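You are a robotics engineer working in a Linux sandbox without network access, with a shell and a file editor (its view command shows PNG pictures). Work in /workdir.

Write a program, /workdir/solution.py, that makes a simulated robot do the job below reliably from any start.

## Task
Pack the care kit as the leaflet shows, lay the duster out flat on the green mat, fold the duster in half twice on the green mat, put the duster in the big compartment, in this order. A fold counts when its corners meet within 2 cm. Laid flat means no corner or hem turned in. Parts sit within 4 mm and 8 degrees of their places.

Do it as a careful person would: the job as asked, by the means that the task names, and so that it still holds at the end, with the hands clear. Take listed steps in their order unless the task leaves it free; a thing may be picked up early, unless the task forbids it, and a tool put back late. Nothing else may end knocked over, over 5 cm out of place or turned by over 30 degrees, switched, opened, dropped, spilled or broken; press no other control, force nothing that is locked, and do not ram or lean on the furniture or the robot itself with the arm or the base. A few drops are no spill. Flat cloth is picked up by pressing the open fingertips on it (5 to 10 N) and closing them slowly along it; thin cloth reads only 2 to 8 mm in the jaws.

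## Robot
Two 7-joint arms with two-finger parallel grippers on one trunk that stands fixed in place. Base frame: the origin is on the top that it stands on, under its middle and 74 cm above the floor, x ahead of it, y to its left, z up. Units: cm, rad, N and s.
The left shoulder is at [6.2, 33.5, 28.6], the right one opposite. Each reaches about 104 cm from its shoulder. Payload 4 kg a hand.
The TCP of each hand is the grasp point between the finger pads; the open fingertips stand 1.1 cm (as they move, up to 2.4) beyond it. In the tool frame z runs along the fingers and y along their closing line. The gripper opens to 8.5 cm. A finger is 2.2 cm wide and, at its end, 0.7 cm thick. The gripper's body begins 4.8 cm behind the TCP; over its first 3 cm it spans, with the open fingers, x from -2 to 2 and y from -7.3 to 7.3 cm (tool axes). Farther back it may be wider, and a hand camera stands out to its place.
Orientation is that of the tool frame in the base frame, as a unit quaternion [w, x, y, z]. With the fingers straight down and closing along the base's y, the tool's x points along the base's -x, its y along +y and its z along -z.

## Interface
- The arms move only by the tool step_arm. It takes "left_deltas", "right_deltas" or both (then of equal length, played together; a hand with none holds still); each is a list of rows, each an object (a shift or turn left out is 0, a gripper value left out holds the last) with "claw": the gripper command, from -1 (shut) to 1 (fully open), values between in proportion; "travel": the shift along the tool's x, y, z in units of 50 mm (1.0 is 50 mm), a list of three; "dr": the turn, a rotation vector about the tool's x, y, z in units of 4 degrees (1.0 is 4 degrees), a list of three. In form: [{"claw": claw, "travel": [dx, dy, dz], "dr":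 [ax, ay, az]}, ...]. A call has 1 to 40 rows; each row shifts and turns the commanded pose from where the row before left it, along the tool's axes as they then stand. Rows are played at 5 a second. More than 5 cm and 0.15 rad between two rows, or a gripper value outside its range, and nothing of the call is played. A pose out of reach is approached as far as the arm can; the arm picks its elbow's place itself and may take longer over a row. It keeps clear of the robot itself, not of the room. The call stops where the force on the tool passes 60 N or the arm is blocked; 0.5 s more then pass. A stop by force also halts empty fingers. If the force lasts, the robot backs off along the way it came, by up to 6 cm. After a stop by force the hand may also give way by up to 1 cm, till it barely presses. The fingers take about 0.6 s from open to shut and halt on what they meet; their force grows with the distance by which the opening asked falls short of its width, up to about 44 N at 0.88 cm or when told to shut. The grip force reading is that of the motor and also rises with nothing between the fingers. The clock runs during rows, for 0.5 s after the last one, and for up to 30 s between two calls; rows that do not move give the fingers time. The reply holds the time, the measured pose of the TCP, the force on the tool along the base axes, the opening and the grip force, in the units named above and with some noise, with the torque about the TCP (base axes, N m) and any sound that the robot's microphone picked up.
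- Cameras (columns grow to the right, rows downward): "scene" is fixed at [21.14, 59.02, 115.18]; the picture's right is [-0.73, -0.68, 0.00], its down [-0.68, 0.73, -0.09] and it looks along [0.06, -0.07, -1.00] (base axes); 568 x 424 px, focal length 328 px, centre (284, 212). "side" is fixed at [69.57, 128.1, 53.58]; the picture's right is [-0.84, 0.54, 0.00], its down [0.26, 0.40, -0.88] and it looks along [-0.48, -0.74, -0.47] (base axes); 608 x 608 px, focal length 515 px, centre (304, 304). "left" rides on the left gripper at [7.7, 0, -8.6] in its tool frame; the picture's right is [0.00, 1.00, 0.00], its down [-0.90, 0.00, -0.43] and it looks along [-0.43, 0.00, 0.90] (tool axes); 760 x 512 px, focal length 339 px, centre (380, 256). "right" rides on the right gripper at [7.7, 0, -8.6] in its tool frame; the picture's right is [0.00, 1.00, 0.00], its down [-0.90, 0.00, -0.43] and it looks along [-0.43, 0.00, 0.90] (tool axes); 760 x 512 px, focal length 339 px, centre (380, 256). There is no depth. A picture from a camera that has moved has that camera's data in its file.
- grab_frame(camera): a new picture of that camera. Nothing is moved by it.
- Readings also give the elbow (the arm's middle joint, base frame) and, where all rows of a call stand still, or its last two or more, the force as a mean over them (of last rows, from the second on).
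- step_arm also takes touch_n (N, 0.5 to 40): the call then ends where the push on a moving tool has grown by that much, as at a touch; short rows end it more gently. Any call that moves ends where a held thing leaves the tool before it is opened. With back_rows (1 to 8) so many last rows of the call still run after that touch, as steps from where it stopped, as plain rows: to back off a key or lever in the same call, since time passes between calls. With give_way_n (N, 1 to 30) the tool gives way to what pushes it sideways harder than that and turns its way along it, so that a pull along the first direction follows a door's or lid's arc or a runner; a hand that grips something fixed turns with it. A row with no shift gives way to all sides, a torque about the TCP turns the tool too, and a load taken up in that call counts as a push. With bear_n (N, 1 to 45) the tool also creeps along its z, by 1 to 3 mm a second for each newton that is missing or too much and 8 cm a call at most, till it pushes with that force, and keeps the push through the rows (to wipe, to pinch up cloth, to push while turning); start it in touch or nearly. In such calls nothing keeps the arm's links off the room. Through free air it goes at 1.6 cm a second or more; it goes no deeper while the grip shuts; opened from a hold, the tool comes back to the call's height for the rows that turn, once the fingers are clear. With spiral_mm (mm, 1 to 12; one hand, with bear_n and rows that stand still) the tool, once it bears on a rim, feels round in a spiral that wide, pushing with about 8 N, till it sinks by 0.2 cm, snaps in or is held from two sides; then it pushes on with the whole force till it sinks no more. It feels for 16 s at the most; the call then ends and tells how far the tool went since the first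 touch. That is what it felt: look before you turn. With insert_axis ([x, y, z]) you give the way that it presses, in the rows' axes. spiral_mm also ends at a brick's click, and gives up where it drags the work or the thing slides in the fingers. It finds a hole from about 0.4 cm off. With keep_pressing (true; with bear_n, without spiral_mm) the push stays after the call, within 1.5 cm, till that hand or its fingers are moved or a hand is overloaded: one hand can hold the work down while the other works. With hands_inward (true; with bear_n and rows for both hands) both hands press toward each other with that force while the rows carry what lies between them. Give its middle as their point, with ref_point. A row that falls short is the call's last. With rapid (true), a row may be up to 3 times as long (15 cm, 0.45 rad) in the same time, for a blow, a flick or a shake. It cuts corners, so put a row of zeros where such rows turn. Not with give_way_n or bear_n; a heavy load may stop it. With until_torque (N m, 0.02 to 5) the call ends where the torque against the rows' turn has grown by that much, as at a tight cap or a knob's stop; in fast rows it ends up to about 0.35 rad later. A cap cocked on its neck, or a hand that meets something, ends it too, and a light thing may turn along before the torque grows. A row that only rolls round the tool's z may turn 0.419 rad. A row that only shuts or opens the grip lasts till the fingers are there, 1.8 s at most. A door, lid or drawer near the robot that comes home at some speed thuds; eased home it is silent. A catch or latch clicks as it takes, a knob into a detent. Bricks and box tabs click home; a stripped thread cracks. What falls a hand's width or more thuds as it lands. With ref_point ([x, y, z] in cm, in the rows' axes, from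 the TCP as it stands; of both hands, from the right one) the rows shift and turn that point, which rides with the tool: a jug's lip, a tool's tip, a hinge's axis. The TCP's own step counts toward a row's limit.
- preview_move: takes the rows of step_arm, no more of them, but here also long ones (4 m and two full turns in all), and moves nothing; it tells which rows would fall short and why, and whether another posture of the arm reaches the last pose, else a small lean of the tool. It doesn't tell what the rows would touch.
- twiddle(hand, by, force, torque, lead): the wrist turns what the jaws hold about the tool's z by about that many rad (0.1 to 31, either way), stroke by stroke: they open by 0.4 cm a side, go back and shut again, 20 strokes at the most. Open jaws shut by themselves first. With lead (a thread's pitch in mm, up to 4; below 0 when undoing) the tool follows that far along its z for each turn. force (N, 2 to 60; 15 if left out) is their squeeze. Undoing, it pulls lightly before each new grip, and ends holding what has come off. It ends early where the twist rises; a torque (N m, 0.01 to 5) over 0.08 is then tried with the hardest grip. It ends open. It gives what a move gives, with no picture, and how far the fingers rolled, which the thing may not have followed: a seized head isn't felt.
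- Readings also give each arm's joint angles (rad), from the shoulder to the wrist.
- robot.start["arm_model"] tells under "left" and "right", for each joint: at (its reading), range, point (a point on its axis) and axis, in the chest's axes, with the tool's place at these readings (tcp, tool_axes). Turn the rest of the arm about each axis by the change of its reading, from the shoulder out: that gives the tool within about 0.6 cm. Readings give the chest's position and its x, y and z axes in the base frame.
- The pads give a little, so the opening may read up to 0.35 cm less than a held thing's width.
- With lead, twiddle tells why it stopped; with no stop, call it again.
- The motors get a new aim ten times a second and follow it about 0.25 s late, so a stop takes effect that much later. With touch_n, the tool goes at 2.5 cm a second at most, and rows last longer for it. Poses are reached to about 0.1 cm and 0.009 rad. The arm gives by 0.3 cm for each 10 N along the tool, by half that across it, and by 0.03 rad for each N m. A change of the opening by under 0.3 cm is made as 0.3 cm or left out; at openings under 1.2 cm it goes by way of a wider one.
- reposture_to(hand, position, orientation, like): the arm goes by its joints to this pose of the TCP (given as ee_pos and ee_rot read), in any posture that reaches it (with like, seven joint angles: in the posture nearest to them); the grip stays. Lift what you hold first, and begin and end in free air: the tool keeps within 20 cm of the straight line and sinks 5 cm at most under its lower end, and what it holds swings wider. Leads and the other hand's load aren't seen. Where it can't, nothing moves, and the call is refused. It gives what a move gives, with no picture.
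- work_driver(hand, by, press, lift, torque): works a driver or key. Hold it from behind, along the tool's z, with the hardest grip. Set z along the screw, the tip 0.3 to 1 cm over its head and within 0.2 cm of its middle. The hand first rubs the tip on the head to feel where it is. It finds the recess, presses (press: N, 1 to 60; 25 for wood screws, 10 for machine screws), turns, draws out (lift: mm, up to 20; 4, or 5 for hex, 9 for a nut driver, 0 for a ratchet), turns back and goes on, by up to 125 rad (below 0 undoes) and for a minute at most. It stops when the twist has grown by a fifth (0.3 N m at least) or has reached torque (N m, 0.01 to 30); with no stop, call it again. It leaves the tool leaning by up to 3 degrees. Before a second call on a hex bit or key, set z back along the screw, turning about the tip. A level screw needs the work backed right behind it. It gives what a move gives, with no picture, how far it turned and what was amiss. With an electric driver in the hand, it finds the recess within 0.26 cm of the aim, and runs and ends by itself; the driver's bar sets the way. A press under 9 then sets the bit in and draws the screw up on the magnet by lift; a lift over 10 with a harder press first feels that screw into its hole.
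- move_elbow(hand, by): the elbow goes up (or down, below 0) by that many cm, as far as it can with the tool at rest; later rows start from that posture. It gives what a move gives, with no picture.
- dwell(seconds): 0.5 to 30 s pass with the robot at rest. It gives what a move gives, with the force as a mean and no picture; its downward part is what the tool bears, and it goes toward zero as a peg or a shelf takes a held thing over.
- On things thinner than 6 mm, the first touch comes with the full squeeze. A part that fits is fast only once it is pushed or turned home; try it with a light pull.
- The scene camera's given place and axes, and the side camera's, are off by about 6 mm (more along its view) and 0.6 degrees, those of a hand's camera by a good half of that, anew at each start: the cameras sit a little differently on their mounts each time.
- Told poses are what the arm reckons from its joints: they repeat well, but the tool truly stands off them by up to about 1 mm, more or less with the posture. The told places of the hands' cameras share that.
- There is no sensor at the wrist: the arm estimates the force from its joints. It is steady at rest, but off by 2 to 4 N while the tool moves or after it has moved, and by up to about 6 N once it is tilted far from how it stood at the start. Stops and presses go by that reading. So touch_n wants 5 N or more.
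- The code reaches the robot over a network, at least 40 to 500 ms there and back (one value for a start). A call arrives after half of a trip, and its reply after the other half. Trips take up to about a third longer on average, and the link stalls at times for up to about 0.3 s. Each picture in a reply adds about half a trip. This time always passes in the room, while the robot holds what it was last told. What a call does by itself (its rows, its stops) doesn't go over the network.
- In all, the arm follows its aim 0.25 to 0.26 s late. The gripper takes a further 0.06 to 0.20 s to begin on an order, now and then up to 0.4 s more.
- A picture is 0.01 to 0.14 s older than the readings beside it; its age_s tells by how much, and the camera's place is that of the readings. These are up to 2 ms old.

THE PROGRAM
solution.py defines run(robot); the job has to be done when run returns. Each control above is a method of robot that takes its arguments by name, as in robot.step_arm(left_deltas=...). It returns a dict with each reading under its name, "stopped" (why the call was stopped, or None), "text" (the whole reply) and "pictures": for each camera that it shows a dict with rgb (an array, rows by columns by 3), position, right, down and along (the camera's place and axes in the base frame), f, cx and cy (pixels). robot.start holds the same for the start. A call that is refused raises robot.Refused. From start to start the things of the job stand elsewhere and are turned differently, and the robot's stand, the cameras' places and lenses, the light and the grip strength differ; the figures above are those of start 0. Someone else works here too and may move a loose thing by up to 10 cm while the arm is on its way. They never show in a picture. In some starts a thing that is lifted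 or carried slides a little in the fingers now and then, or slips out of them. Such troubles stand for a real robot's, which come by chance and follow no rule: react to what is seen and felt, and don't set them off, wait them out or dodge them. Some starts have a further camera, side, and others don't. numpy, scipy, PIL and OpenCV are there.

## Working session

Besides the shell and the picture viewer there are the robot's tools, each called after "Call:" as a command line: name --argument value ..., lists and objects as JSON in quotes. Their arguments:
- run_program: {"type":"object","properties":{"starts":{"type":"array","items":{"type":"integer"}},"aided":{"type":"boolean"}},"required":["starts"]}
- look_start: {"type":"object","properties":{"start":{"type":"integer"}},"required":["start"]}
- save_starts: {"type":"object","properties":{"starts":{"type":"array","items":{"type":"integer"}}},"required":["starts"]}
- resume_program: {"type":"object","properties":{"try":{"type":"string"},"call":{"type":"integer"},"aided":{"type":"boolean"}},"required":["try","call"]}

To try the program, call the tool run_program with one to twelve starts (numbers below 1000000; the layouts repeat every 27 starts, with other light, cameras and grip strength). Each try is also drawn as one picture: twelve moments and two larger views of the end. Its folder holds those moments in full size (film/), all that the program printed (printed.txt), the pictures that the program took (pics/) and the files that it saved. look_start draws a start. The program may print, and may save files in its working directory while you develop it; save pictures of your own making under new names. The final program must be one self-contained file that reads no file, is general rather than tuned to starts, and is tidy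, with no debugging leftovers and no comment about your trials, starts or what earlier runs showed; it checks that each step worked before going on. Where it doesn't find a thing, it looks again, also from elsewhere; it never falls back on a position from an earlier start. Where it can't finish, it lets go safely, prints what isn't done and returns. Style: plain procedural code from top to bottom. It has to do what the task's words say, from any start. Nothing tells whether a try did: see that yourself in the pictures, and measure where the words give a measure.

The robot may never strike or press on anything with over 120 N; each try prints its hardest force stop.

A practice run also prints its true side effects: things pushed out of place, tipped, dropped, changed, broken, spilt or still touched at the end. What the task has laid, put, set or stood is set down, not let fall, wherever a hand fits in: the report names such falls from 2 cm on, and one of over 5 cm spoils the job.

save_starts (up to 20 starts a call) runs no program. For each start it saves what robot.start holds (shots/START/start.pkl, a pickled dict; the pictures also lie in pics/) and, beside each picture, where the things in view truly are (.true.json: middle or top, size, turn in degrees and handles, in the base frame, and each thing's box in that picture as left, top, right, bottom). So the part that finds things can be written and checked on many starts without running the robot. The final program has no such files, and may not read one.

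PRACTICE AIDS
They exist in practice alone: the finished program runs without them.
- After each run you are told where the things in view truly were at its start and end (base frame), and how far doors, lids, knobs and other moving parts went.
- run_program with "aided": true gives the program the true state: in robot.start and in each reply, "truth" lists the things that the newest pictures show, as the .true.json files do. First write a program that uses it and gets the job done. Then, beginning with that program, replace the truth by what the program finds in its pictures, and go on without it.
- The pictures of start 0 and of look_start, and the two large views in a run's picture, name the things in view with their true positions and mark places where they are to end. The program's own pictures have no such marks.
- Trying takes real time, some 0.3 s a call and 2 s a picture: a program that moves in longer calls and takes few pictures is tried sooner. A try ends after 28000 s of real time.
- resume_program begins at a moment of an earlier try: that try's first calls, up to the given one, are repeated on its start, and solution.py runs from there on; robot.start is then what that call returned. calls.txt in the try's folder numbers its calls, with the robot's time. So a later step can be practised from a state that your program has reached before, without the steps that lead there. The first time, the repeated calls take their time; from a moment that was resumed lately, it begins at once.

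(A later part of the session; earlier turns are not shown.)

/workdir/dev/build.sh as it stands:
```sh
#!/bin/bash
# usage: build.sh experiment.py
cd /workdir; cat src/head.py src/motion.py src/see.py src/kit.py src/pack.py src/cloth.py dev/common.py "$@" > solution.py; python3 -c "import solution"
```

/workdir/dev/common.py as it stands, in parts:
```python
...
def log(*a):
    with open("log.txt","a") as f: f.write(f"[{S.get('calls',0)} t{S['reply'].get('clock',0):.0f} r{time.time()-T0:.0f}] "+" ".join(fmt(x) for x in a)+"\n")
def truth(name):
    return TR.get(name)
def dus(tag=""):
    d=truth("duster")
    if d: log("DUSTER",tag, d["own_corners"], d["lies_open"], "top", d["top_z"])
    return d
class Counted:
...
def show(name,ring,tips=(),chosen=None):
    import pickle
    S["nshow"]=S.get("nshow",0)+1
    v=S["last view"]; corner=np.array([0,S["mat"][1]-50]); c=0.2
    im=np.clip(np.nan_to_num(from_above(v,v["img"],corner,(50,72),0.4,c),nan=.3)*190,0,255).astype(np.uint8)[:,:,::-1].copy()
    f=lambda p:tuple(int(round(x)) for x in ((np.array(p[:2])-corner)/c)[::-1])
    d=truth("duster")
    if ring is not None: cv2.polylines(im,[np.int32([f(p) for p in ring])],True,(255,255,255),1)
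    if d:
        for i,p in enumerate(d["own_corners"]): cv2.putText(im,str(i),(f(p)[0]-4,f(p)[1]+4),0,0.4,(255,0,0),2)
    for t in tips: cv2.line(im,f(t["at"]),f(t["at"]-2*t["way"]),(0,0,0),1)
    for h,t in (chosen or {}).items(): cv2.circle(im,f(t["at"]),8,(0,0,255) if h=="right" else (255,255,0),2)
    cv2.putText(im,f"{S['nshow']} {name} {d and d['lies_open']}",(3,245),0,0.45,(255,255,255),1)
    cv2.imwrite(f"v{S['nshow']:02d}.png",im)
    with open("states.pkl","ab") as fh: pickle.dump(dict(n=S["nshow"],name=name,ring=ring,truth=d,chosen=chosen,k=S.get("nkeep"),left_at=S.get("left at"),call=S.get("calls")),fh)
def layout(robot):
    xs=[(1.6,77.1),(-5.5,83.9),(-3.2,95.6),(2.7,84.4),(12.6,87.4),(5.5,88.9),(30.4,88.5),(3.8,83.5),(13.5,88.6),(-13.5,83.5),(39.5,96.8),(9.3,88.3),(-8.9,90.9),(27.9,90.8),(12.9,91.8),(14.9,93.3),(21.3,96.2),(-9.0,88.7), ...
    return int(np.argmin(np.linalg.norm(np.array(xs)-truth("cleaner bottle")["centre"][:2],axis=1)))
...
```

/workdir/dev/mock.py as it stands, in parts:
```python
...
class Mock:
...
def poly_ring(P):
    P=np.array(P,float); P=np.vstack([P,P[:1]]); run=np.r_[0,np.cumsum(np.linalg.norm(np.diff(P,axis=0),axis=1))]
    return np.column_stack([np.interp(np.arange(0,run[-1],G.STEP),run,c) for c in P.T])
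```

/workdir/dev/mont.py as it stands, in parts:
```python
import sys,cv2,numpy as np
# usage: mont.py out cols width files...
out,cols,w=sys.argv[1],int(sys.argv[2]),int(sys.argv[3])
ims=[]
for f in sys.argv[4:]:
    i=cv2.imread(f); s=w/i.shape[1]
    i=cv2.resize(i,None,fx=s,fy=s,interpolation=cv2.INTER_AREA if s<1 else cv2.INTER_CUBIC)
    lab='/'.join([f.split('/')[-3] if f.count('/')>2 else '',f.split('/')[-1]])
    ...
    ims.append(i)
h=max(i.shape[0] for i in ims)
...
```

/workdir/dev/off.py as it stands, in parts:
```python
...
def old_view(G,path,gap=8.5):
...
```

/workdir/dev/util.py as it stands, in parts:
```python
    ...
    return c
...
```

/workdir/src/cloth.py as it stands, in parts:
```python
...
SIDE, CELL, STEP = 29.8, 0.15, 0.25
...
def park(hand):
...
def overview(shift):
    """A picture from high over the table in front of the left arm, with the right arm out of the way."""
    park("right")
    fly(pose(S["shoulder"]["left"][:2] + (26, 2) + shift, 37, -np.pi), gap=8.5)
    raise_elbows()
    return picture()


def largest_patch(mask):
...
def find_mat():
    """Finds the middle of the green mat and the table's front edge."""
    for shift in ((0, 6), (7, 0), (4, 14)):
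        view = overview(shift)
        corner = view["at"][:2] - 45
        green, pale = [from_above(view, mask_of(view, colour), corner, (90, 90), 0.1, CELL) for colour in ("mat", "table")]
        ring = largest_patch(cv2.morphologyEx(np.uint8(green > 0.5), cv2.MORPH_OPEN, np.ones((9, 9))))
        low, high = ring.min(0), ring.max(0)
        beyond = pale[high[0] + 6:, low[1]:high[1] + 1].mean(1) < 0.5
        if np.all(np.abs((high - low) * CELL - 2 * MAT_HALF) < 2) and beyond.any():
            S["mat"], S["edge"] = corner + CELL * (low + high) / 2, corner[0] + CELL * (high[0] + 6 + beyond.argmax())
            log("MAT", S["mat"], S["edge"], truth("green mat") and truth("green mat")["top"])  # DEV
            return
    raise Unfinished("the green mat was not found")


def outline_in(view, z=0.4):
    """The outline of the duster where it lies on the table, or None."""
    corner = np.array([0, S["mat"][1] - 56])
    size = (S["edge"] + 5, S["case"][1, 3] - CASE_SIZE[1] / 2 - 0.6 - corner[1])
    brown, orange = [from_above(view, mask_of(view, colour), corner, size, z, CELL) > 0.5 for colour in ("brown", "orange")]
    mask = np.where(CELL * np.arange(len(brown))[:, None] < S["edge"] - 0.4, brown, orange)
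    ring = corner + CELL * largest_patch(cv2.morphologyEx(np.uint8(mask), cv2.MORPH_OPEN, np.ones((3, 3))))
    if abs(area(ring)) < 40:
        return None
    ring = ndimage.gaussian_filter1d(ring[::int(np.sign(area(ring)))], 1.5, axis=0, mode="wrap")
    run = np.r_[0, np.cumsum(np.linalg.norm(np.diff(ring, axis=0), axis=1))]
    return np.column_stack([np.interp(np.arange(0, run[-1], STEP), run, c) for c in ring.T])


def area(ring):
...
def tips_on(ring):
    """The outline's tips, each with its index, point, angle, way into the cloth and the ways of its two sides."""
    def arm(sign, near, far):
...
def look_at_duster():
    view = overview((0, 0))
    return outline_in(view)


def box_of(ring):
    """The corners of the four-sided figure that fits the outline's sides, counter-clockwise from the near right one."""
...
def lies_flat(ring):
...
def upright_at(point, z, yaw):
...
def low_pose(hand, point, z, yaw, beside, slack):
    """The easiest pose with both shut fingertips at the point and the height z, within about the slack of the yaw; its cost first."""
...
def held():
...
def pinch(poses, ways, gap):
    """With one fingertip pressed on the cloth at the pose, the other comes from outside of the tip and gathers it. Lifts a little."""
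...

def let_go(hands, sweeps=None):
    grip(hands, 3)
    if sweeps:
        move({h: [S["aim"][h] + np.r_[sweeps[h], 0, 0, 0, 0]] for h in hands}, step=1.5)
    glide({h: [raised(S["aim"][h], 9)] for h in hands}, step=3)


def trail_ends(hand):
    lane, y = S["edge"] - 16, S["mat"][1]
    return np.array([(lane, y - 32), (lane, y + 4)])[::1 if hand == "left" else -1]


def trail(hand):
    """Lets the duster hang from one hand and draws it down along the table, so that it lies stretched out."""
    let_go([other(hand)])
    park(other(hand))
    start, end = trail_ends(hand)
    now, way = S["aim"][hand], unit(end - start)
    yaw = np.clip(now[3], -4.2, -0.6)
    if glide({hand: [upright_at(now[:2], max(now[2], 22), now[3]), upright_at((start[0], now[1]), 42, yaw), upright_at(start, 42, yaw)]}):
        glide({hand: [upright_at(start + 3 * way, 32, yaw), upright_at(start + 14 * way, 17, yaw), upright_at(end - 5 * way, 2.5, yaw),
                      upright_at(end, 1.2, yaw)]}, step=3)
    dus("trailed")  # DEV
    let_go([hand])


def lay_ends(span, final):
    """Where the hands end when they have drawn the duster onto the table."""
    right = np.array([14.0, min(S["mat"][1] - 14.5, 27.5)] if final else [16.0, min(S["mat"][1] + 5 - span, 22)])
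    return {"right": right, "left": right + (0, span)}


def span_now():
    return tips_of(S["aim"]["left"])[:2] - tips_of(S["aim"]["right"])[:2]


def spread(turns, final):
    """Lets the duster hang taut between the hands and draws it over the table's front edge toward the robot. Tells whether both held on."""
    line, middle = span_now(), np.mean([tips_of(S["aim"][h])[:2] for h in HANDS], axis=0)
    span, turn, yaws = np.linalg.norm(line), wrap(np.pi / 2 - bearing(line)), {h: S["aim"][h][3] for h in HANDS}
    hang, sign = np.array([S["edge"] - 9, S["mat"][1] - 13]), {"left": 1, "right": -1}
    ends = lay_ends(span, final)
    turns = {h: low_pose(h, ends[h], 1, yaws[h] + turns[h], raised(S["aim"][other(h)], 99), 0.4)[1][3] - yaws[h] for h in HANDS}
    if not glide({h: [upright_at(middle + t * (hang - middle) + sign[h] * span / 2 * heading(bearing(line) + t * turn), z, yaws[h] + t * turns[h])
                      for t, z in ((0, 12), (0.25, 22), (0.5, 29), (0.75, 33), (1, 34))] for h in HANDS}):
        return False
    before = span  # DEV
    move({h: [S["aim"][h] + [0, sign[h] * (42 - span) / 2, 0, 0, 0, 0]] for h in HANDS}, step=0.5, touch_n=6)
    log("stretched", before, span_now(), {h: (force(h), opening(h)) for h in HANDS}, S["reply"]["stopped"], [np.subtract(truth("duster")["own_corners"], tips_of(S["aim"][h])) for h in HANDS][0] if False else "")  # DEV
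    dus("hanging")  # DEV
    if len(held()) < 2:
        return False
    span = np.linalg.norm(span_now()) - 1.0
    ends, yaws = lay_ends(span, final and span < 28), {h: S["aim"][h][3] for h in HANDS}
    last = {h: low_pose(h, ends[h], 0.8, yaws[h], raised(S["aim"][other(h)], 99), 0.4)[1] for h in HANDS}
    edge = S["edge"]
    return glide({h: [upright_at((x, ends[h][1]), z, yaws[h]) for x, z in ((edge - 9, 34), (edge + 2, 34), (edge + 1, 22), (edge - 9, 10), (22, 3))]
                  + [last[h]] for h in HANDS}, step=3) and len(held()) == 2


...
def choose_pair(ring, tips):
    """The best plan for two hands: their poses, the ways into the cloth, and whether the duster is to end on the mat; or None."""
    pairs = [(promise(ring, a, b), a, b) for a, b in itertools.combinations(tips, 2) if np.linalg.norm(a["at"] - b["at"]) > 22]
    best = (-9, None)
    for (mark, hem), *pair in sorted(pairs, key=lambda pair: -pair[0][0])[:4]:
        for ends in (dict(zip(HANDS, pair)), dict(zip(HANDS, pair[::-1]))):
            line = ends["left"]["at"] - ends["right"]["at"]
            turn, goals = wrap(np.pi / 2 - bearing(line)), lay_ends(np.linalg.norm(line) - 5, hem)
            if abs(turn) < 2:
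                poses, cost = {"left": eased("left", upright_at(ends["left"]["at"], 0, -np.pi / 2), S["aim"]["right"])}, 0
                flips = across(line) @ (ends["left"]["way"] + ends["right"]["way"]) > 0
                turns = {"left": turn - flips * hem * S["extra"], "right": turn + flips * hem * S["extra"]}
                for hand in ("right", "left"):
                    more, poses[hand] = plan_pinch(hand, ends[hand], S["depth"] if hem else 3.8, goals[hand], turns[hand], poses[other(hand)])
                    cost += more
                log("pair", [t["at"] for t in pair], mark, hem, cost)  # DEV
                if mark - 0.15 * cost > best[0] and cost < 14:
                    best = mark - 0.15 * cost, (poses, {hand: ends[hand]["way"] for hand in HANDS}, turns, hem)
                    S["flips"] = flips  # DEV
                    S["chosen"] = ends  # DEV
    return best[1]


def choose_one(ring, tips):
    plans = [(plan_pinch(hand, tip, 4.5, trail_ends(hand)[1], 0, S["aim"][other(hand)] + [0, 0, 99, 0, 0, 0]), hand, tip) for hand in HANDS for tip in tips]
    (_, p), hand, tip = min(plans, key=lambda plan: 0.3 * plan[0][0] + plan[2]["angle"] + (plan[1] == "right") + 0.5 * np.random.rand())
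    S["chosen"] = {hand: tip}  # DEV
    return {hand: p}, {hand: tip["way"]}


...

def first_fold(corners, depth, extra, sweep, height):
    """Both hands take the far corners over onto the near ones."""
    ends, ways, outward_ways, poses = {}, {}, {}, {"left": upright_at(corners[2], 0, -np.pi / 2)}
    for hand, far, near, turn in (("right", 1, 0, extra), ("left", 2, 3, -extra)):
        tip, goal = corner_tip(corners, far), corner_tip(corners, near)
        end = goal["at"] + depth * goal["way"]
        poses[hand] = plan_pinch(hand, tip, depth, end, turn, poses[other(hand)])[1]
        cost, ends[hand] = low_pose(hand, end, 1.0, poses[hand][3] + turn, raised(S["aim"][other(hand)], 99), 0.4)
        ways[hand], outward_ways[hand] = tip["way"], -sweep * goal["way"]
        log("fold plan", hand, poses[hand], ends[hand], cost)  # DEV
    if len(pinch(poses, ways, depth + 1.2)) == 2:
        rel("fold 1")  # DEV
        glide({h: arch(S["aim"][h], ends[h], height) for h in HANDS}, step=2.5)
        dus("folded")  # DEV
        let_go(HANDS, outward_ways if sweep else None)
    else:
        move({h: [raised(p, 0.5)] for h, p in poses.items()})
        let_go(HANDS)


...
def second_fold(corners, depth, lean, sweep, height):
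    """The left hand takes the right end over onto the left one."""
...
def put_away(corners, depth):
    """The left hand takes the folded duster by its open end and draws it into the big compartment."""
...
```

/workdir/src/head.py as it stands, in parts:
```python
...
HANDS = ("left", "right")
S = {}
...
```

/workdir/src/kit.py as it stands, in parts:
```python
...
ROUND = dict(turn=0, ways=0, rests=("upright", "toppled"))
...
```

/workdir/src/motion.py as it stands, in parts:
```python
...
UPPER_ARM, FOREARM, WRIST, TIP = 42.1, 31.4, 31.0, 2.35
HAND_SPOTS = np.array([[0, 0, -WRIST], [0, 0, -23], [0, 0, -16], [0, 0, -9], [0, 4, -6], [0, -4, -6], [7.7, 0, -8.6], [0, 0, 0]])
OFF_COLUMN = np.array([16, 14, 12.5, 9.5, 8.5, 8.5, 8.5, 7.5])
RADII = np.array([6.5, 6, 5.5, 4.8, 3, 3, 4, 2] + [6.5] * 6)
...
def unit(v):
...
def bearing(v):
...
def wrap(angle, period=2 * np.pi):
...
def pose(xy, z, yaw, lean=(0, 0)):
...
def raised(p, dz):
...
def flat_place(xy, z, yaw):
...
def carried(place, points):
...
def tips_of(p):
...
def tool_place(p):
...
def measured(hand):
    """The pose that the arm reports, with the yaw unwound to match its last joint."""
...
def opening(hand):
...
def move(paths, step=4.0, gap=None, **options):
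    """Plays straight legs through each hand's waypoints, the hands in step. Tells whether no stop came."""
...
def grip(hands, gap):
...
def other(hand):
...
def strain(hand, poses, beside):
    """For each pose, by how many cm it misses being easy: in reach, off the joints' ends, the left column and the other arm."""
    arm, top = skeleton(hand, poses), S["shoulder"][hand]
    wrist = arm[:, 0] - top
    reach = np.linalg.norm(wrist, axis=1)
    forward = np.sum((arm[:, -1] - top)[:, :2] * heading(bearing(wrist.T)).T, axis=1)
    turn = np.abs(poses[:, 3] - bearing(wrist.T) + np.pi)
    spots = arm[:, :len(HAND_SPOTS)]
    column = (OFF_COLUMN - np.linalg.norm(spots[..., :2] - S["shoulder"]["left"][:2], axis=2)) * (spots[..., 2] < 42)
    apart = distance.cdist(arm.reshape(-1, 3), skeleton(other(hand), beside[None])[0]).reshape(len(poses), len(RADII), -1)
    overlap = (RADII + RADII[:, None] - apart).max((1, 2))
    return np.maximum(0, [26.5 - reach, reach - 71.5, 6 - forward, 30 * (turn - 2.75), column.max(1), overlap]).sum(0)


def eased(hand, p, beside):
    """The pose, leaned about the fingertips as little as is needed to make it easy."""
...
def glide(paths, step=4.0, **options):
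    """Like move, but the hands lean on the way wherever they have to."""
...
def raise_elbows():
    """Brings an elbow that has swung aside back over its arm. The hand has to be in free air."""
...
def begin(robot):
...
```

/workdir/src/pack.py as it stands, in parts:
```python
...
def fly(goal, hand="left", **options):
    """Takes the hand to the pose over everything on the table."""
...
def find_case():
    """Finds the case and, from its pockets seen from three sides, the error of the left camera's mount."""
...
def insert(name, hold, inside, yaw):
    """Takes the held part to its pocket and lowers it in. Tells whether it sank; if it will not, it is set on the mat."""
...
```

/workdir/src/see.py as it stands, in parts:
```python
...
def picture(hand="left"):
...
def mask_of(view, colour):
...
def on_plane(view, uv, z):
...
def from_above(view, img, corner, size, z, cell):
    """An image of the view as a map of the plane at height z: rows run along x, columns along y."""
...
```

```bash
cd /workdir; cat dev/mock.py dev/t12.py dev/off.py; ls runs | tail -20
```

```text
"""a kinematic stand-in for the robot: pictures are drawn from a polygon, to catch coding errors"""
import sys,pickle,numpy as np,cv2,os
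sys.path.insert(0,'/workdir')
from scipy.spatial.transform import Rotation
import solution as G
class Mock:
    class Refused(Exception): pass
    def __init__(s):
        s.start=pickle.load(open('/workdir/shots/0/start.pkl','rb')); s.r={k:v for k,v in s.start.items()}; s.r['text']=''; s.r['stopped']=None
        s.yaw={h:None for h in G.HANDS}; s.n=0; s.hold=0.25
        s.start['truth']=[dict(name='duster',own_corners=[[0,0,0]]*4,lies_open=0,top_z=0)]
    def step_arm(s,left_deltas=None,right_deltas=None,**o):
        for h,rows in (('left',left_deltas),('right',right_deltas)):
            if not rows: continue
            assert len(rows)<=40
            p=np.array(s.r[h+'_ee_pos'],float); R=Rotation.from_quat(np.roll(s.r[h+'_ee_rot'],-1)).as_matrix()
            if s.yaw[h] is None: s.yaw[h]=G.S['aim'][h][3]
            for k,row in enumerate(rows):
                if o.get('touch_n')==6 and k>2: s.r['stopped']='touch'; break
                t=np.array(row.get('travel',[0,0,0]))*5; d=np.array(row.get('dr',[0,0,0]))*np.radians(4)
                assert np.linalg.norm(t)<=5.001 and np.linalg.norm(d)<=.1501,(t,d)
                p=p+R@t; R=R@G.rot(d); q=G.pose_of(p,R,s.yaw[h]); s.yaw[h]=q[3]
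                if 'claw' in row: s.r[h+'_opening']=max(s.hold,(row['claw']+1)*4.25)
                st=G.strain(h,q[None],G.S['aim'][G.other(h)])[0]
                if st>1.5 and not (left_deltas and right_deltas): print('strain',h,q.round(2),round(st,1))
            else: s.r['stopped']=None
            s.r[h+'_ee_pos']=p.tolist(); s.r[h+'_ee_rot']=np.roll(Rotation.from_matrix(R).as_quat(),1).tolist()
            az=G.bearing(p-G.WRIST*R[:,2]-G.S['shoulder'][h]); j=list(s.r[h+'_joint angles']); j[6]=(s.yaw[h]-az+np.pi)*(-1 if h=='left' else 1); s.r[h+'_joint angles']=j
            s.r[h+'_elbow']=G.skeleton(h,G.pose_of(p,R,s.yaw[h])[None])[0,-1].tolist()
        s.r['clock']+=0.6+0.2*len(left_deltas or right_deltas)
        return dict(s.r)
def poly_ring(P):
    P=np.array(P,float); P=np.vstack([P,P[:1]]); run=np.r_[0,np.cumsum(np.linalg.norm(np.diff(P,axis=0),axis=1))]
    return np.column_stack([np.interp(np.arange(0,run[-1],G.STEP),run,c) for c in P.T])
import sys; sys.path.insert(0,'/workdir/dev')
from mock import *
import off,glob,time
os.makedirs('/tmp/m',exist_ok=True); os.chdir('/tmp/m'); os.system('rm -f *')
G.begin(G.Counted(Mock())); S=G.S
S.update(mat=np.array([22.7,43]),edge=45.0,case=G.flat_place((23.7,72.5),0,0))
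pics=sorted(glob.glob('/workdir/runs/009_start[346]/pics/0[0-9][1-9]_left.png'))[:12]
it=iter(pics)
def pic(hand='left'):
    S['white']={}; S['last view']=off.old_view(vars(G),next(it,pics[0])); return S['last view']
G.picture=pic
t=time.time(); G.flatten(12,1); print(time.time()-t, S['reply']['clock'])

C=np.array([[11.3,25.5],[41,25.5],[41,55.3],[11.3,55.3]])
for extra in (0,np.pi/2): G.first_fold(C,3,extra,3,11); G.overview((0,0))
C[1:3,0]=26.5; G.second_fold(C,3.3,.6,3,10); G.overview((0,0)); C[:2,1]=40; G.put_away(C,3.8)
G.picture=lambda: off.old_view(vars(G),pics[0]); G.find_mat()
os.system("grep -E 'fold plan|MAT' log.txt")
"""offline helpers: exec the src files into one namespace"""
import sys,glob,json,pickle
sys.path.insert(0,'/workdir/dev')
import util
def source(*names):
    g={}
    exec(compile("".join(open(f'/workdir/src/{n}.py').read() for n in names),'src','exec'),g)
    g['log']=lambda *a:None
    return g

import re,numpy as np,cv2
def old_view(G,path,gap=8.5):
    s=util.load(path); R=np.column_stack([s['right'],s['down'],s['along']])
    Rt=R@np.array([[0,-.9026,-.4305],[1,0,0],[0,-.4305,.9026]]).T
    T=np.eye(4); T[:3,:3]=Rt; T[:3,3]=s['position']-Rt@[7.7,0,-8.6]
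    return G['prepared'](s,'left',T,gap)
def run_mount(d):
    v=[float(x) for x in re.findall(r'-?\d+\.\d+',[l for l in open(d+'/log.txt') if 'CASE' in l][0].split('CASE')[1])]
    return np.r_[v[3:6],np.radians(v[6:9])]
def kept(G,path):
    d=pickle.load(open(path,'rb')); d['rgb']=cv2.imdecode(d['png'],1)
    G['S'].update(mount=d['mount'],white=d['white'],case=d['case'],parts=d['parts'],mat=d['mat'],edge=d['edge'])
    return G['prepared'](d,d['hand'],d['tool'],d['gap']),d
def rgb8(v,scale=1):
    im=np.clip(np.nan_to_num(v['img'],nan=.6)*190,0,255).astype(np.uint8)
    return cv2.resize(im,None,fx=scale,fy=scale,interpolation=cv2.INTER_CUBIC)
012_start25
012_start4
012_start7
013_start6
014_start0
014_start1
014_start2
014_start3
014_start4
014_start5
014_start6
014_start7
015_start10
015_start11
015_start12
015_start13
015_start14
015_start15
015_start8
015_start9
```

```bash
cd /workdir && ls runs/015_start10 && python3 dev/mont.py /tmp/a.png 6 1800 runs/015_start10/v*.png runs/015_start11/v*.png && cat runs/015_start10/log.txt | grep -v ' move ' | cut -c1-260 | head -50
```

```text
calls.txt
film
film.png
k001.pkl
k002.pkl
k003.pkl
k004.pkl
k005.pkl
k006.pkl
k007.pkl
k008.pkl
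k009.pkl
k010.pkl
k011.pkl
k012.pkl
k013.pkl
k014.pkl
log.txt
pics
printed.txt
solution.py
states.pkl
trace.pkl
v01.png
v02.png
v03.png
v04.png
v05.png
v06.png
v07.png
v08.png
v09.png
[7 t13 r16] CASE [23.77 72.34] -0.00 [0.11 0.28 0.22] [0.04 -0.05 0.29] 0.98 0.94
[13 t21 r26] MAT [22.83 43.08] 45.71 [22.70 43.00 0.20]
[13 t21 r26] VARIANT sweep 0 extra 1.57 depth 3.50
[16 t24 r31] DUSTER seen [[24.40 4.80 0.90] [27.10 12.90 0.10] [30.20 21.00 0.10] [34.70 2.00 0.10]] 0.20 top 6.60
[16 t24 r31] flat? 154.45 [9.78 13.95 19.45 11.57] [1.17 0.63 2.79 1.03]
[18 t30 r37] elbow left [[0.41 0.54 -0.52 1.88 0.35 0.82 -1.68] 27.80 [0.77 0.48 0.00 1.89 -0.00 0.77 -1.34]] [0.76 0.48 -0.01 1.89 0.00 0.78 -1.34] [-0.59 -0.52 0.01] 
[19 t32 r42] set {left: [-0.40 0.40 2.50]}
[20 t34 r56] pinched {left: [0.32 8.20 0.37]}
[21 t36 r63] HOLD one {left: [0.32 [1.94 9.34]], right: [8.53 [28.98 30.32]]}
[26 t48 r122] DUSTER trailed [[35.70 26.20 1.90] [31.20 21.90 0.10] [30.80 27.70 0.90] [29.50 45.30 1.40]] 0.40 top 4.70
[31 t54 r139] DUSTER seen [[35.60 26.10 1.70] [31.20 21.90 0.10] [30.90 27.70 0.60] [29.80 44.80 2.50]] 0.41 top 4.50
[31 t54 r139] flat? 358.87 [24.03 17.34 30.38 11.28] [0.20 3.08 2.08 0.94]
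[31 t54 r139] pair [[30.83 18.90] [31.44 49.78]] 2.44 False 1.05
[31 t54 r139] pair [[30.83 18.90] [27.22 49.13]] 2.44 False 0.79
[31 t54 r139] pair [[35.85 23.33] [27.22 49.13]] 2.00 False 1.05
[31 t54 r139] pair [[35.85 23.33] [31.44 49.78]] 1.85 False 1.31
[34 t63 r149] elbow right [[1.38 0.85 0.50 1.23 -0.39 1.16 -0.94] 61.00 [1.14 0.82 -0.00 1.21 0.01 1.11 -1.20]] [1.13 0.82 0.00 1.21 0.00 1.11 -1.20] [-0.51 0.30 -0.00] 
[35 t65 r153] set {left: [0.30 -2.00 2.30], right: [0.20 -0.40 1.10]}
[36 t68 r164] pinched {left: [0.36 6.50 0.36], right: [0.32 7.60 0.15]}
[37 t69 r173] HOLD two {left: [0.32 [1.41 18.21]], right: [0.32 [0.35 5.71]]}
[39 t74 r206] SHORT {left: [[37.08 51.17 36.32 -2.58 -0.16 -0.04] [37.25 45.53 36.26 -2.58 -0.16 -0.05] [-0.15 0.18 0.27 1.50 -0.03 1.64 -0.13]], right: [[36.71 9.08 36.35 -3.32 0.00 0.00] [36.68 15.02 36.39 -3.32 0.00 0.00] [1.01 0.67 0.04 0.73 -0.02 1.75 -1.
[39 t74 r206] stretched 23.46 [0.20 30.38] {left: [[0.80 -4.40 0.90] 0.36], right: [[0.80 5.10 0.00] 0.32]} stopped in row 10 (left hand): the force on the tool changed by as much as was asked; the commanded pose now lies on the row's line, as far along as the
[39 t74 r206] DUSTER hanging [[40.90 29.40 15.40] [36.90 14.90 33.90] [33.90 31.00 20.70] [36.50 44.10 33.60]] 0.30 top 36.30
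[40 t81 r232] DUSTER laid [[36.40 34.90 0.30] [16.40 18.30 0.60] [27.10 34.30 0.30] [15.10 46.90 1.00]] 0.53 top 3.00
[45 t90 r254] DUSTER seen [[36.50 35.00 0.30] [16.30 17.10 0.10] [27.00 34.30 0.30] [17.20 53.90 0.60]] 0.60 top 2.40
[45 t90 r254] flat? 538.35 [25.42 32.91 31.92 22.21] [7.09 0.10 4.32 0.40]
[45 t90 r254] pair [[13.33 18.22] [36.42 34.84]] 3.50 False 1.59
[45 t90 r254] pair [[36.42 34.84] [17.00 53.96]] 3.22 False 2.71
[45 t90 r254] pair [[13.33 18.22] [17.00 53.96]] 2.30 False 1.66
[48 t102 r266] set {left: [0.00 1.90 0.40], right: [0.40 -1.30 2.30]}
[49 t104 r280] pinched {left: [0.04 4.90 0.18], right: [0.24 8.40 0.12]}
[50 t106 r288] SHORT {left: [[32.63 34.67 5.05 -4.67 0.00 0.00] [32.47 35.16 4.84 -4.67 -0.00 0.01] [-0.16 0.47 -0.11 2.42 0.23 0.26 1.38]], right: [[16.09 20.83 4.93 -3.95 -0.05 0.05] [16.19 20.59 4.58 -3.95 -0.05 0.05] [1.36 0.82 0.02 1.52 -0.11 0.77 -2.07]]
[50 t106 r288] HOLD two {left: [0.00 [3.51 5.95]], right: [0.24 [2.78 17.56]]}
[56 t118 r317] DUSTER seen [[35.40 34.80 0.60] [15.90 18.00 0.10] [27.00 34.30 0.30] [16.90 53.60 0.40]] 0.59 top 2.50
[56 t118 r317] flat? 539.79 [24.22 31.30 31.07 22.74] [6.71 0.76 3.88 1.05]
[56 t118 r317] pair [[35.38 34.85] [16.70 53.53]] 2.70 False 2.80
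[56 t118 r317] pair [[20.72 17.06] [16.70 53.53]] 1.32 False 1.64
[56 t118 r317] pair [[20.72 17.06] [35.38 34.85]] 0.65 False 2.03
[59 t128 r332] set {left: [-0.70 0.40 0.10], right: [-0.10 1.60 -0.50]}
[60 t130 r347] pinched {left: [0.24 10.00 0.15], right: [0.52 6.90 0.12]}
[61 t132 r351] HOLD two {left: [0.24 [1.09 18.67]], right: [0.20 [0.50 4.93]]}
[63 t137 r376] SHORT {left: [[37.08 51.23 36.32 -3.48 -0.16 -0.06] [37.14 42.30 36.29 -3.48 -0.16 -0.07] [-0.48 0.17 -0.21 1.51 0.01 1.64 0.61]], right: [[36.67 9.04 36.35 -2.28 0.01 0.02] [36.71 18.15 36.46 -2.28 0.01 0.02] [0.94 0.76 -0.32 0.57 0.23 1.80 -0.
[63 t137 r376] stretched 21.06 [0.02 23.94] {left: [[-0.30 -2.20 0.50] 0.24], right: [[0.90 1.10 0.80] 0.20]} stopped in row 5 (right hand): the force on the tool changed by as much as was asked; the commanded pose now lies on the row's line, as far along as t
[63 t137 r376] DUSTER hanging [[36.50 18.00 34.50] [36.30 16.60 9.40] [35.20 44.30 10.10] [37.80 41.80 33.90]] 0.19 top 36.30
[64 t143 r402] DUSTER laid [[16.00 21.70 1.20] [38.80 21.00 2.60] [37.70 49.10 0.60] [16.60 45.10 1.00]] 0.79 top 3.00
[69 t151 r418] DUSTER seen [[18.00 19.60 1.20] [38.70 21.10 2.70] [37.70 49.10 0.60] [16.90 45.50 0.40]] 0.81 top 2.70
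[69 t151 r418] flat? 642.31 [28.77 21.47 29.52 22.35] [0.18 0.57 0.06 0.30]
[69 t151 r418] pair [[36.71 19.95] [36.84 48.90]] 5.00 True 1.73
[69 t151 r418] pair [[15.18 19.15] [36.84 48.90]] 2.30 False 0.84
[69 t151 r418] pair [[36.71 19.95] [12.39 46.83]] 2.30 False 1.75
```

View /tmp/a.png

```text
read_image /tmp/a.png failed: ret.returncode=1, ret.stderr=b'convert: the picture is 10800x3750 pixels; each side may be at most 4096\n'
```

View /workdir/start0/pics/000_scene.png

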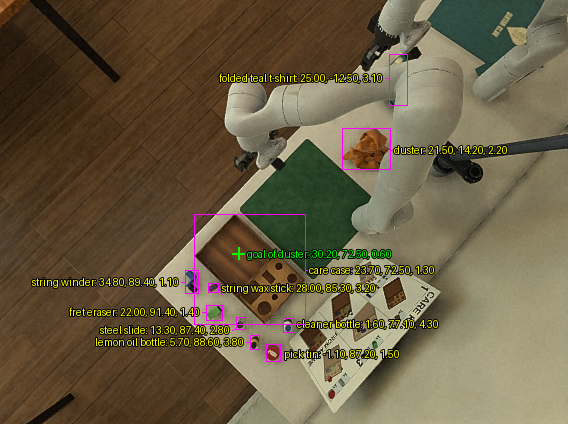

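```bash
cd /workdir && python3 dev/mont.py /tmp/a.png 5 360 runs/015_start10/v*.png runs/015_start11/v*.png
```

```text
(no output)
```

View /tmp/a.png

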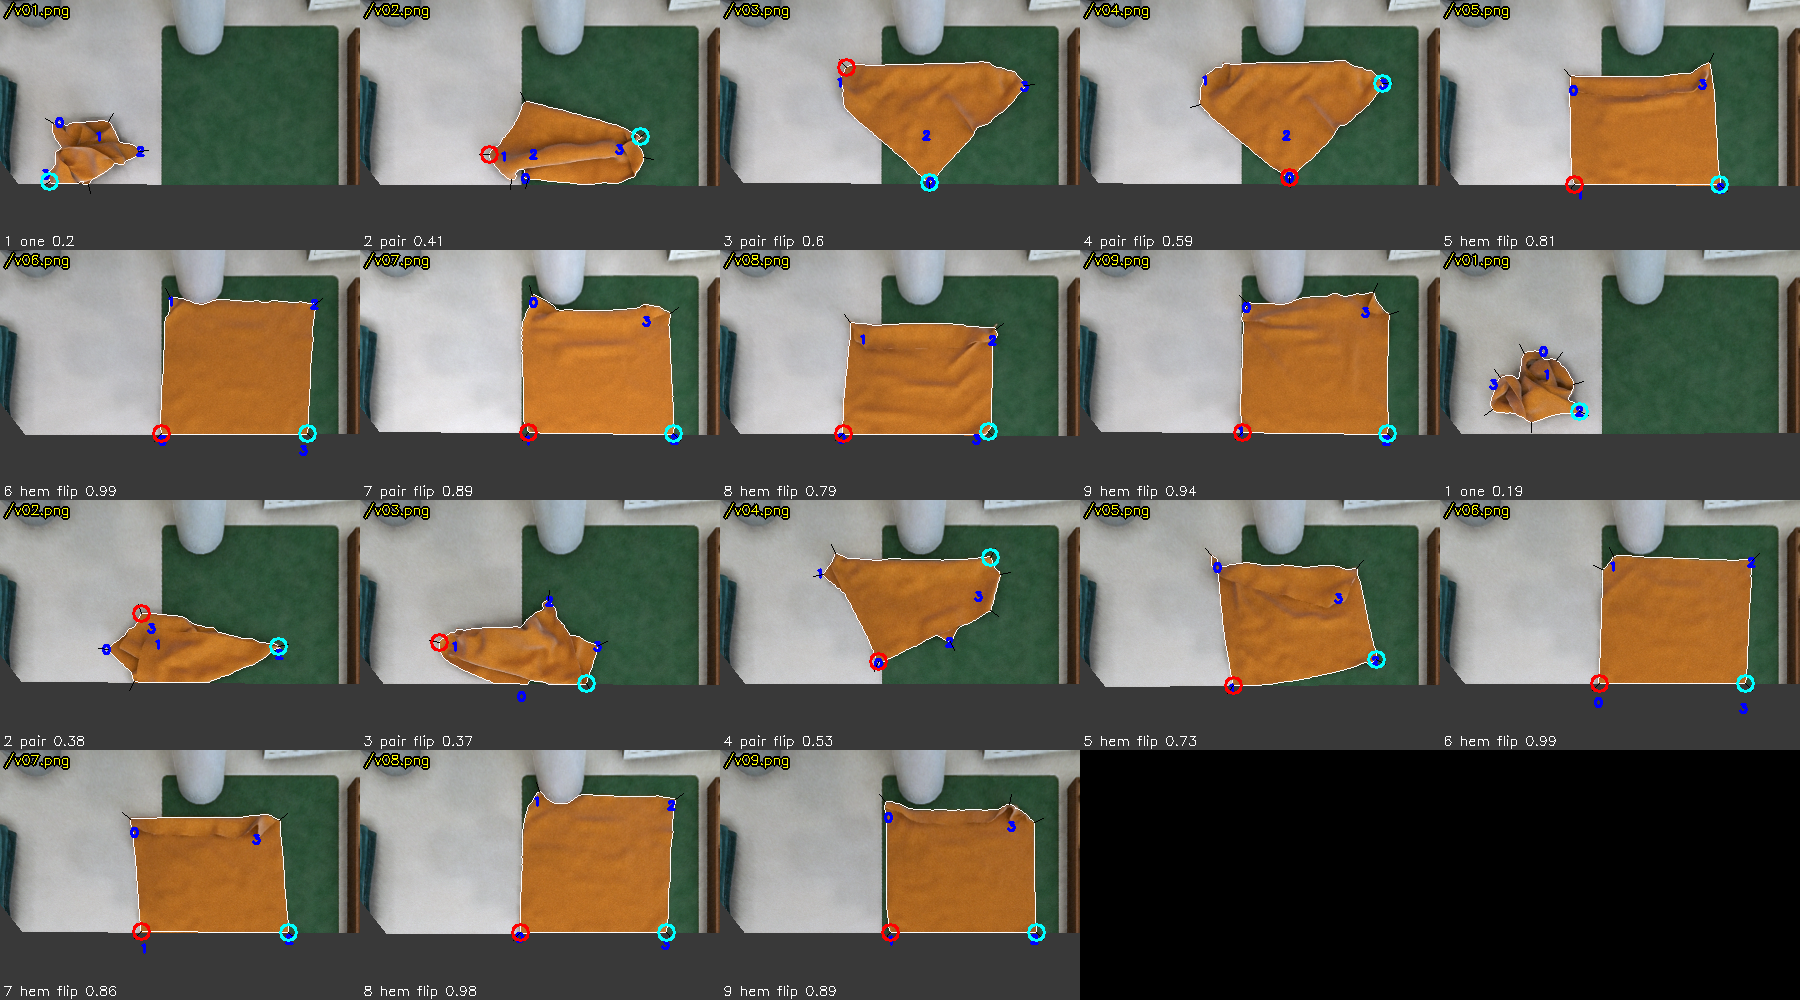

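```bash
cd /workdir && python3 - <<'EOF'
import re
p='src/motion.py'; s=open(p).read()
s=s.replace("""    spots = arm[:, :len(HAND_SPOTS)]
""","""    spots = arm[:, :len(HAND_SPOTS)]
    bend = np.sum((arm[:, -1] - spots[:, 0]) * (spots[:, -1] - spots[:, 0]), axis=1) / FOREARM
""")
s=s.replace("30 * (turn - 2.75), column.max(1), overlap]","30 * (turn - 2.75), bend - 11, column.max(1), overlap]")
open(p,'w').write(s)
EOF
cat > dev/t13.py <<'EOF'
import sys; sys.path.insert(0,'/workdir/dev')
from mock import *
os.chdir('/tmp/m')
G.begin(G.Counted(Mock())); S=G.S
beside=G.pose((32,-18),22,-np.pi/2)
cam=np.array([7.7,0,-8.6]); Rc=np.array([[0,-.9026,-.4305],[1,0,0],[0,-.4305,.9026]])
for xy,z,yaw in (((32,52),34,-np.pi/2),((30,53),32,-np.pi/2),((34,50),36,-np.pi/2),((40,16),35,-np.pi),((38,14),35,-np.pi),((35,14),35,-np.pi),((36,12),37,-np.pi)):
    p=G.eased('left',G.pose(xy,z,yaw),beside); T=G.tool_place(p)
    v=dict(at=G.carried(T,cam),R=T[:3,:3]@Rc,f=339,centre=np.array([380,256]))
    print(p.round(2),v['at'].round(1),[G.on_plane(v,np.array(uv),0)[:2].round(0).tolist() for uv in ((0,0),(380,0),(760,0),(760,330),(380,330),(0,330))])
EOF
dev/build.sh dev/e10.py && python3 dev/t13.py
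```

```text
[32.28 52.18 33.98 -1.57 -0.12 -0.08] [33.3 60.5 41.9] [[-15.0, 67.0], [28.0, 66.0], [63.0, 65.0], [81.0, 28.0], [28.0, 22.0], [-48.0, 14.0]]
[30.31 53.21 31.97 -1.57 -0.13 -0.09] [31.4 61.6 39.8] [[-15.0, 67.0], [26.0, 66.0], [59.0, 66.0], [76.0, 30.0], [26.0, 24.0], [-50.0, 16.0]]
[34.28 50.15 35.98 -1.57 -0.12 -0.06] [35.3 58.4 44. ] [[-15.0, 65.0], [30.0, 65.0], [66.0, 64.0], [85.0, 25.0], [30.0, 19.0], [-49.0, 11.0]]
[40.   16.   35.   -3.14  0.    0.  ] [47.7 16.  43.6] [[57.0, 56.0], [57.0, 16.0], [57.0, -24.0], [14.0, -44.0], [14.0, 16.0], [14.0, 76.0]]
[38.   14.   35.   -3.14  0.    0.  ] [45.7 14.  43.6] [[55.0, 54.0], [55.0, 14.0], [55.0, -26.0], [12.0, -46.0], [12.0, 14.0], [12.0, 74.0]]
[35.14 13.88 34.99 -3.14 -0.06  0.05] [43.3 13.5 43.1] [[50.0, 57.0], [50.0, 16.0], [49.0, -22.0], [8.0, -43.0], [6.0, 16.0], [3.0, 83.0]]
[ 3.605e+01  1.197e+01  3.700e+01 -3.140e+00 -2.000e-02  1.000e-02] [43.9 11.8 45.4] [[52.0, 54.0], [52.0, 12.0], [52.0, -28.0], [8.0, -50.0], [7.0, 12.0], [6.0, 78.0]]
```

```bash
cd /workdir && python3 - <<'EOF'
p='src/cloth.py'; s=open(p).read()
def rep(a,b):
    global s
    assert a in s,a
    s=s.replace(a,b)
rep('''    """A picture from high over the table in front of the left arm, with the right arm out of the way."""
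    park("right")
    fly(pose(S["shoulder"]["left"][:2] + (26, 2) + shift, 37, -np.pi), gap=8.5)
    raise_elbows()
    return picture()
''','''    """Two pictures from high over the table in front of the left arm, with the right arm out of the way."""
    park("right")
    views = []
    for spot, yaw in (((26, 18.5), -np.pi / 2), ((30, -20.5), -np.pi)):
        fly(pose(S["shoulder"]["left"][:2] + spot + shift, 35, yaw), gap=8.5)
        raise_elbows()
        views.append(picture())
    return views


def map_of(views, colour, corner, size, z):
    """The cells of the plane at height z that have the colour in every view that shows them."""
    return np.fmin.reduce([from_above(view, mask_of(view, colour), corner, size, z, CELL) for view in views]) > 0.5
''')
rep('''    for shift in ((0, 6), (7, 0), (4, 14)):
        view = overview(shift)
        corner = view["at"][:2] - 45
        green, pale = [from_above(view, mask_of(view, colour), corner, (90, 90), 0.1, CELL) for colour in ("mat", "table")]
        ring = largest_patch(cv2.morphologyEx(np.uint8(green > 0.5), cv2.MORPH_OPEN, np.ones((9, 9))))
''','''    for shift in ((0, 0), (7, 0), (4, 10)):
        views, corner = overview(shift), S["shoulder"]["left"][:2] - (20, 40)
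        green, pale = [map_of(views, colour, corner, (90, 90), 0.1) for colour in ("mat", "table")]
        ring = largest_patch(cv2.morphologyEx(np.uint8(green), cv2.MORPH_OPEN, np.ones((9, 9))))
''')
rep("def outline_in(view, z=0.4):","def outline_in(views, z=0.4):")
rep('''[from_above(view, mask_of(view, colour), corner, size, z, CELL) > 0.5 for colour in ("brown", "orange")]''','''[map_of(views, colour, corner, size, z) for colour in ("brown", "orange")]''')
rep('''    view = overview((0, 0))
    return outline_in(view)
''','''    views = overview((0, 0))
    S["last views"] = views  # DEV
    return outline_in(views)
''')
a=s.index("def let_go("); b=s.index("def span_now")
s=s[:a]+'''def let_go(hands, sweeps=None):
    grip(hands, 1.6 if sweeps else 3)
    if sweeps:
        move({h: [S["aim"][h] + np.r_[sweeps[h], 0, 0, 0, 0]] for h in hands}, step=1)
    glide({h: [raised(S["aim"][h], 9)] for h in hands}, step=3)


def trail_ends():
    lane, y = S["edge"] - 16, S["mat"][1]
    return np.array([(lane, y - 33), (lane, y + 2)])


def trail(hand):
    """Lets the duster hang from one hand and draws it down along the table, so that it lies stretched out."""
    let_go([other(hand)])
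    park(other(hand))
    start, end = trail_ends()
    now, way = S["aim"][hand], unit(end - start)
    yaw = np.clip(now[3], -4.2, -0.6)
    glide({hand: [upright_at(now[:2], max(now[2], 24), now[3]), upright_at(start, 40, yaw)]})
    glide({hand: [upright_at(start + 3 * way, 32, yaw), upright_at(start + 14 * way, 17, yaw), upright_at(end - 5 * way, 2.5, yaw),
                  upright_at(end, 1.2, yaw)]}, step=3)
    dus("trailed")  # DEV
    let_go([hand])


def lay_ends(span, final):
    """Where the hands end when they have drawn the duster onto the table."""
    inset = (SIDE - span) / 2
    right = np.array([11.6 + inset, min(S["mat"][1] - 17, 26) + inset] if final else [16.0, min(S["mat"][1] + 5 - span, 22)])
    return {"right": right, "left": right + (0, span)}


'''+s[b:]
rep("trail_ends(hand)[1]","trail_ends()[1]")
rep('''    span = np.linalg.norm(span_now()) - 1.0
    ends, yaws = lay_ends(span, final and span < 28), {h: S["aim"][h][3] for h in HANDS}
    last = {h: low_pose(h, ends[h], 0.8, yaws[h]''','''    span = np.linalg.norm(span_now()) - 1.5
    final = final and 23 < span < 29.5
    ends, yaws = lay_ends(span, final), {h: S["aim"][h][3] for h in HANDS}
    last = {h: low_pose(h, ends[h], S["v"]["z"] if final else 1.5, yaws[h]''')
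rep('''goals = wrap(np.pi / 2 - bearing(line)), lay_ends(np.linalg.norm(line) - 5, hem)''','''goals = wrap(np.pi / 2 - bearing(line)), lay_ends(np.linalg.norm(line) - 3.5, hem)''')
rep('''flips * hem * S["extra"], "right": turn + flips * hem * S["extra"]}''','''flips * hem * np.pi / 2, "right": turn + flips * hem * np.pi / 2}''')
rep('''S["depth"] if hem else 3.8''','''S["v"]["depth"] if hem else 3.8''')
rep("def first_fold(corners, depth, extra, sweep, height):","def first_fold(corners, depth, extra, sweep, height, z):")
rep("low_pose(hand, end, 1.0, poses[hand][3] + turn","low_pose(hand, end, z, poses[hand][3] + turn")
open(p,'w').write(s)
p='src/motion.py'; s=open(p).read()
rep("OFF_COLUMN = np.array([16, 14, 12.5, 9.5, 8.5, 8.5, 8.5, 7.5])","OFF_COLUMN = np.array([17, 15, 13.5, 10.5, 9.3, 9.3, 9, 7.5])")
open(p,'w').write(s)
p='dev/common.py'; s=open(p).read()
rep('''v=S["last view"]; corner=np.array([0,S["mat"][1]-50]); c=0.2
    im=np.clip(np.nan_to_num(from_above(v,v["img"],corner,(50,72),0.4,c),nan=.3)*190,0,255)''','''corner=np.array([0,S["mat"][1]-50]); c=0.2
    a,b=[from_above(v,v["img"],corner,(50,72),0.4,c) for v in S["last views"]]
    im=np.clip(np.nan_to_num(np.where(np.isnan(a),b,a),nan=.3)*190,0,255)''')
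open(p,'w').write(s)
EOF
cat > dev/e11.py <<'EOF'
def corners(): return np.array(truth("duster")["own_corners"])
def rel(tag):
    c=corners(); log("HOLD",tag,{h:(opening(h),np.sort(np.linalg.norm(c-tips_of(measured(h)),axis=1))[:2]) for h in HANDS})
def gaps(tag,*v):
    c=corners(); D=distance.squareform(distance.pdist(c[:,:2]))+99*np.eye(4)
    log("RESULT",tag,v,"nearest",D.min(1),"max",distance.pdist(c[:,:2]).max(),c,"top",truth("duster")["top_z"],truth("duster")["lies_open"])
    return D.min(1).max()
RNG=np.random.default_rng()
def one_round(ring):
    tips=tips_on(ring)
    mode=RNG.integers(3); S["v"]=v=dict(depth=RNG.choice([1.8,2.4,3.2]),z=(2.5,0.7,0.42)[mode],sweep=5*(mode>0))
    plan=choose_pair(ring,tips)
    if plan:
        name=("hem %.1f z%.1f"%(v["depth"],v["z"]) if plan[3] else "pair")+" flip"*int(S["flips"])
        show(name,ring,tips,S["chosen"]); log("ROUND",name)
        got=pinch(plan[0],plan[1],v["depth"]+1.4 if plan[3] else 5.0); rel("two")
        if len(got)==2:
            if spread(*plan[2:]):
                dus("laid"); S["left at"]=[tips_of(S["aim"][h])[:2] for h in HANDS]
                let_go(HANDS,{"right":v["sweep"]*unit([-1,-1.2]),"left":v["sweep"]*unit([-1,1])} if plan[3] and v["sweep"] else None); return
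            if S["aim"]["left"][2]>8 and held(): trail(held()[0]); return
        elif got:
            move({got[0]:[plan[0][got[0]]+[0,0,.8,0,0,0]]})
        let_go(HANDS)
    else:
        poses,ways=choose_one(ring,tips); show("one",ring,tips,S["chosen"]); log("ROUND one")
        if "right" in poses: park("left")
        got=pinch(poses,ways,6.0); rel("one")
        trail(got[0]) if got else let_go(list(poses))
    S["left at"]=[np.zeros(2)]
def run(robot):
    begin(Counted(robot)); V=layout(robot); S["left at"]=[np.zeros(2)]
    park("right"); find_case(); find_mat()
    ring=look_at_duster()
    while S["reply"]["clock"]<400 and ring is not None:
        dus("seen")
        lies_flat(ring)
        if truth("duster")["lies_open"]>0.965 and np.linalg.norm(ring.mean(0)-(26,min(S["mat"][1],42)))<4.5:
            mode=RNG.integers(3); v=(RNG.choice([1.8,2.4,3.2]),np.pi/2,4.5*(mode>0),11,(2.2,1.0,0.7)[mode])
            show("FLAT %.1f z%.1f"%(v[0],v[4]),ring); log("ROUND fold1",v)
            first_fold(box_of(ring),*v)
            ring=look_at_duster()
            if gaps("fold1",v)<5:
                v=(RNG.choice([2.4,3.3]),RNG.choice([0,0.6]),RNG.choice([0,4]),10); show("fold1 then %.1f l%.1f s%d"%v[:3],ring); log("ROUND fold2",v)
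                second_fold(box_of(ring),*v)
                ring=look_at_duster(); gaps("fold2",v)
                if area(ring)<330:
                    show("fold2",ring); log("ROUND put")
                    put_away(box_of(ring),3.8); fly(pose(S["case"][:2,3]+(3,0),22,-np.pi)); picture(); gaps("put",V); break
            continue
        one_round(ring); ring=look_at_duster()
    else: show("end",ring); dus("seen")
    log("END")
EOF
cat > dev/t12.py <<'EOF'
import sys; sys.path.insert(0,'/workdir/dev')
from mock import *
import off,glob,time
os.makedirs('/tmp/m',exist_ok=True); os.chdir('/tmp/m'); os.system('rm -f *')
G.begin(G.Counted(Mock())); S=G.S
S.update(mat=np.array([22.7,43]),edge=45.0,case=G.flat_place((23.7,72.5),0,0)); S["left at"]=[np.zeros(2)]
pics=sorted(glob.glob('/workdir/runs/009_start[346]/pics/0[0-9][1-9]_left.png'))[:12]
it=iter(np.repeat(pics,2))
def pic(hand='left'):
    S['white']={}; S['last view']=off.old_view(vars(G),str(next(it,pics[0]))); return S['last view']
G.picture=pic
t=time.time()
for k in range(10): G.one_round(G.look_at_duster())
print(time.time()-t, S['reply']['clock'])
C=np.array([[11.3,25.5],[41,25.5],[41,55.3],[11.3,55.3]])
for k in range(3): G.overview((0,0)); G.one_round(poly_ring(C))
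G.first_fold(C,2,np.pi/2,4.5,11,.7); G.overview((0,0))
C[1:3,0]=26.5; G.second_fold(C,3.3,.6,3,10); G.overview((0,0)); C[:2,1]=40; G.put_away(C,3.8)
G.picture=lambda: off.old_view(vars(G),pics[0]); G.find_mat()
os.system("grep -E 'fold plan|MAT|ROUND' log.txt")
EOF
dev/build.sh dev/e11.py && python3 dev/t12.py
```

```text
[3 t10 r0] ROUND one
[17 t38 r1] ROUND pair flip
[30 t74 r1] ROUND pair
[43 t108 r2] ROUND pair flip
[56 t147 r2] ROUND hem 2.4 z2.5 flip
[69 t185 r3] ROUND hem 3.2 z0.7
[83 t224 r4] ROUND one
[97 t253 r4] ROUND pair
[110 t291 r4] ROUND pair
[123 t327 r5] ROUND pair
[136 t363 r6] ROUND hem 1.8 z0.4 flip
[150 t402 r6] ROUND hem 2.4 z0.4 flip
[164 t441 r7] ROUND hem 1.8 z0.7 flip
[175 t471 r7] fold plan right [39.59 26.91 2.55 -2.36 -0.00 -0.00] [13.40 26.23 3.22 -0.79 -0.48 0.48] 2.03
[175 t471 r7] fold plan left [39.59 53.89 2.55 -0.79 0.00 -0.00] [12.75 53.92 3.19 -2.36 -0.11 -0.11] 0.45
[208 t546 r8] MAT [22.83 43.02] 45.41 None
5.263730525970459 354.00000000000006
```

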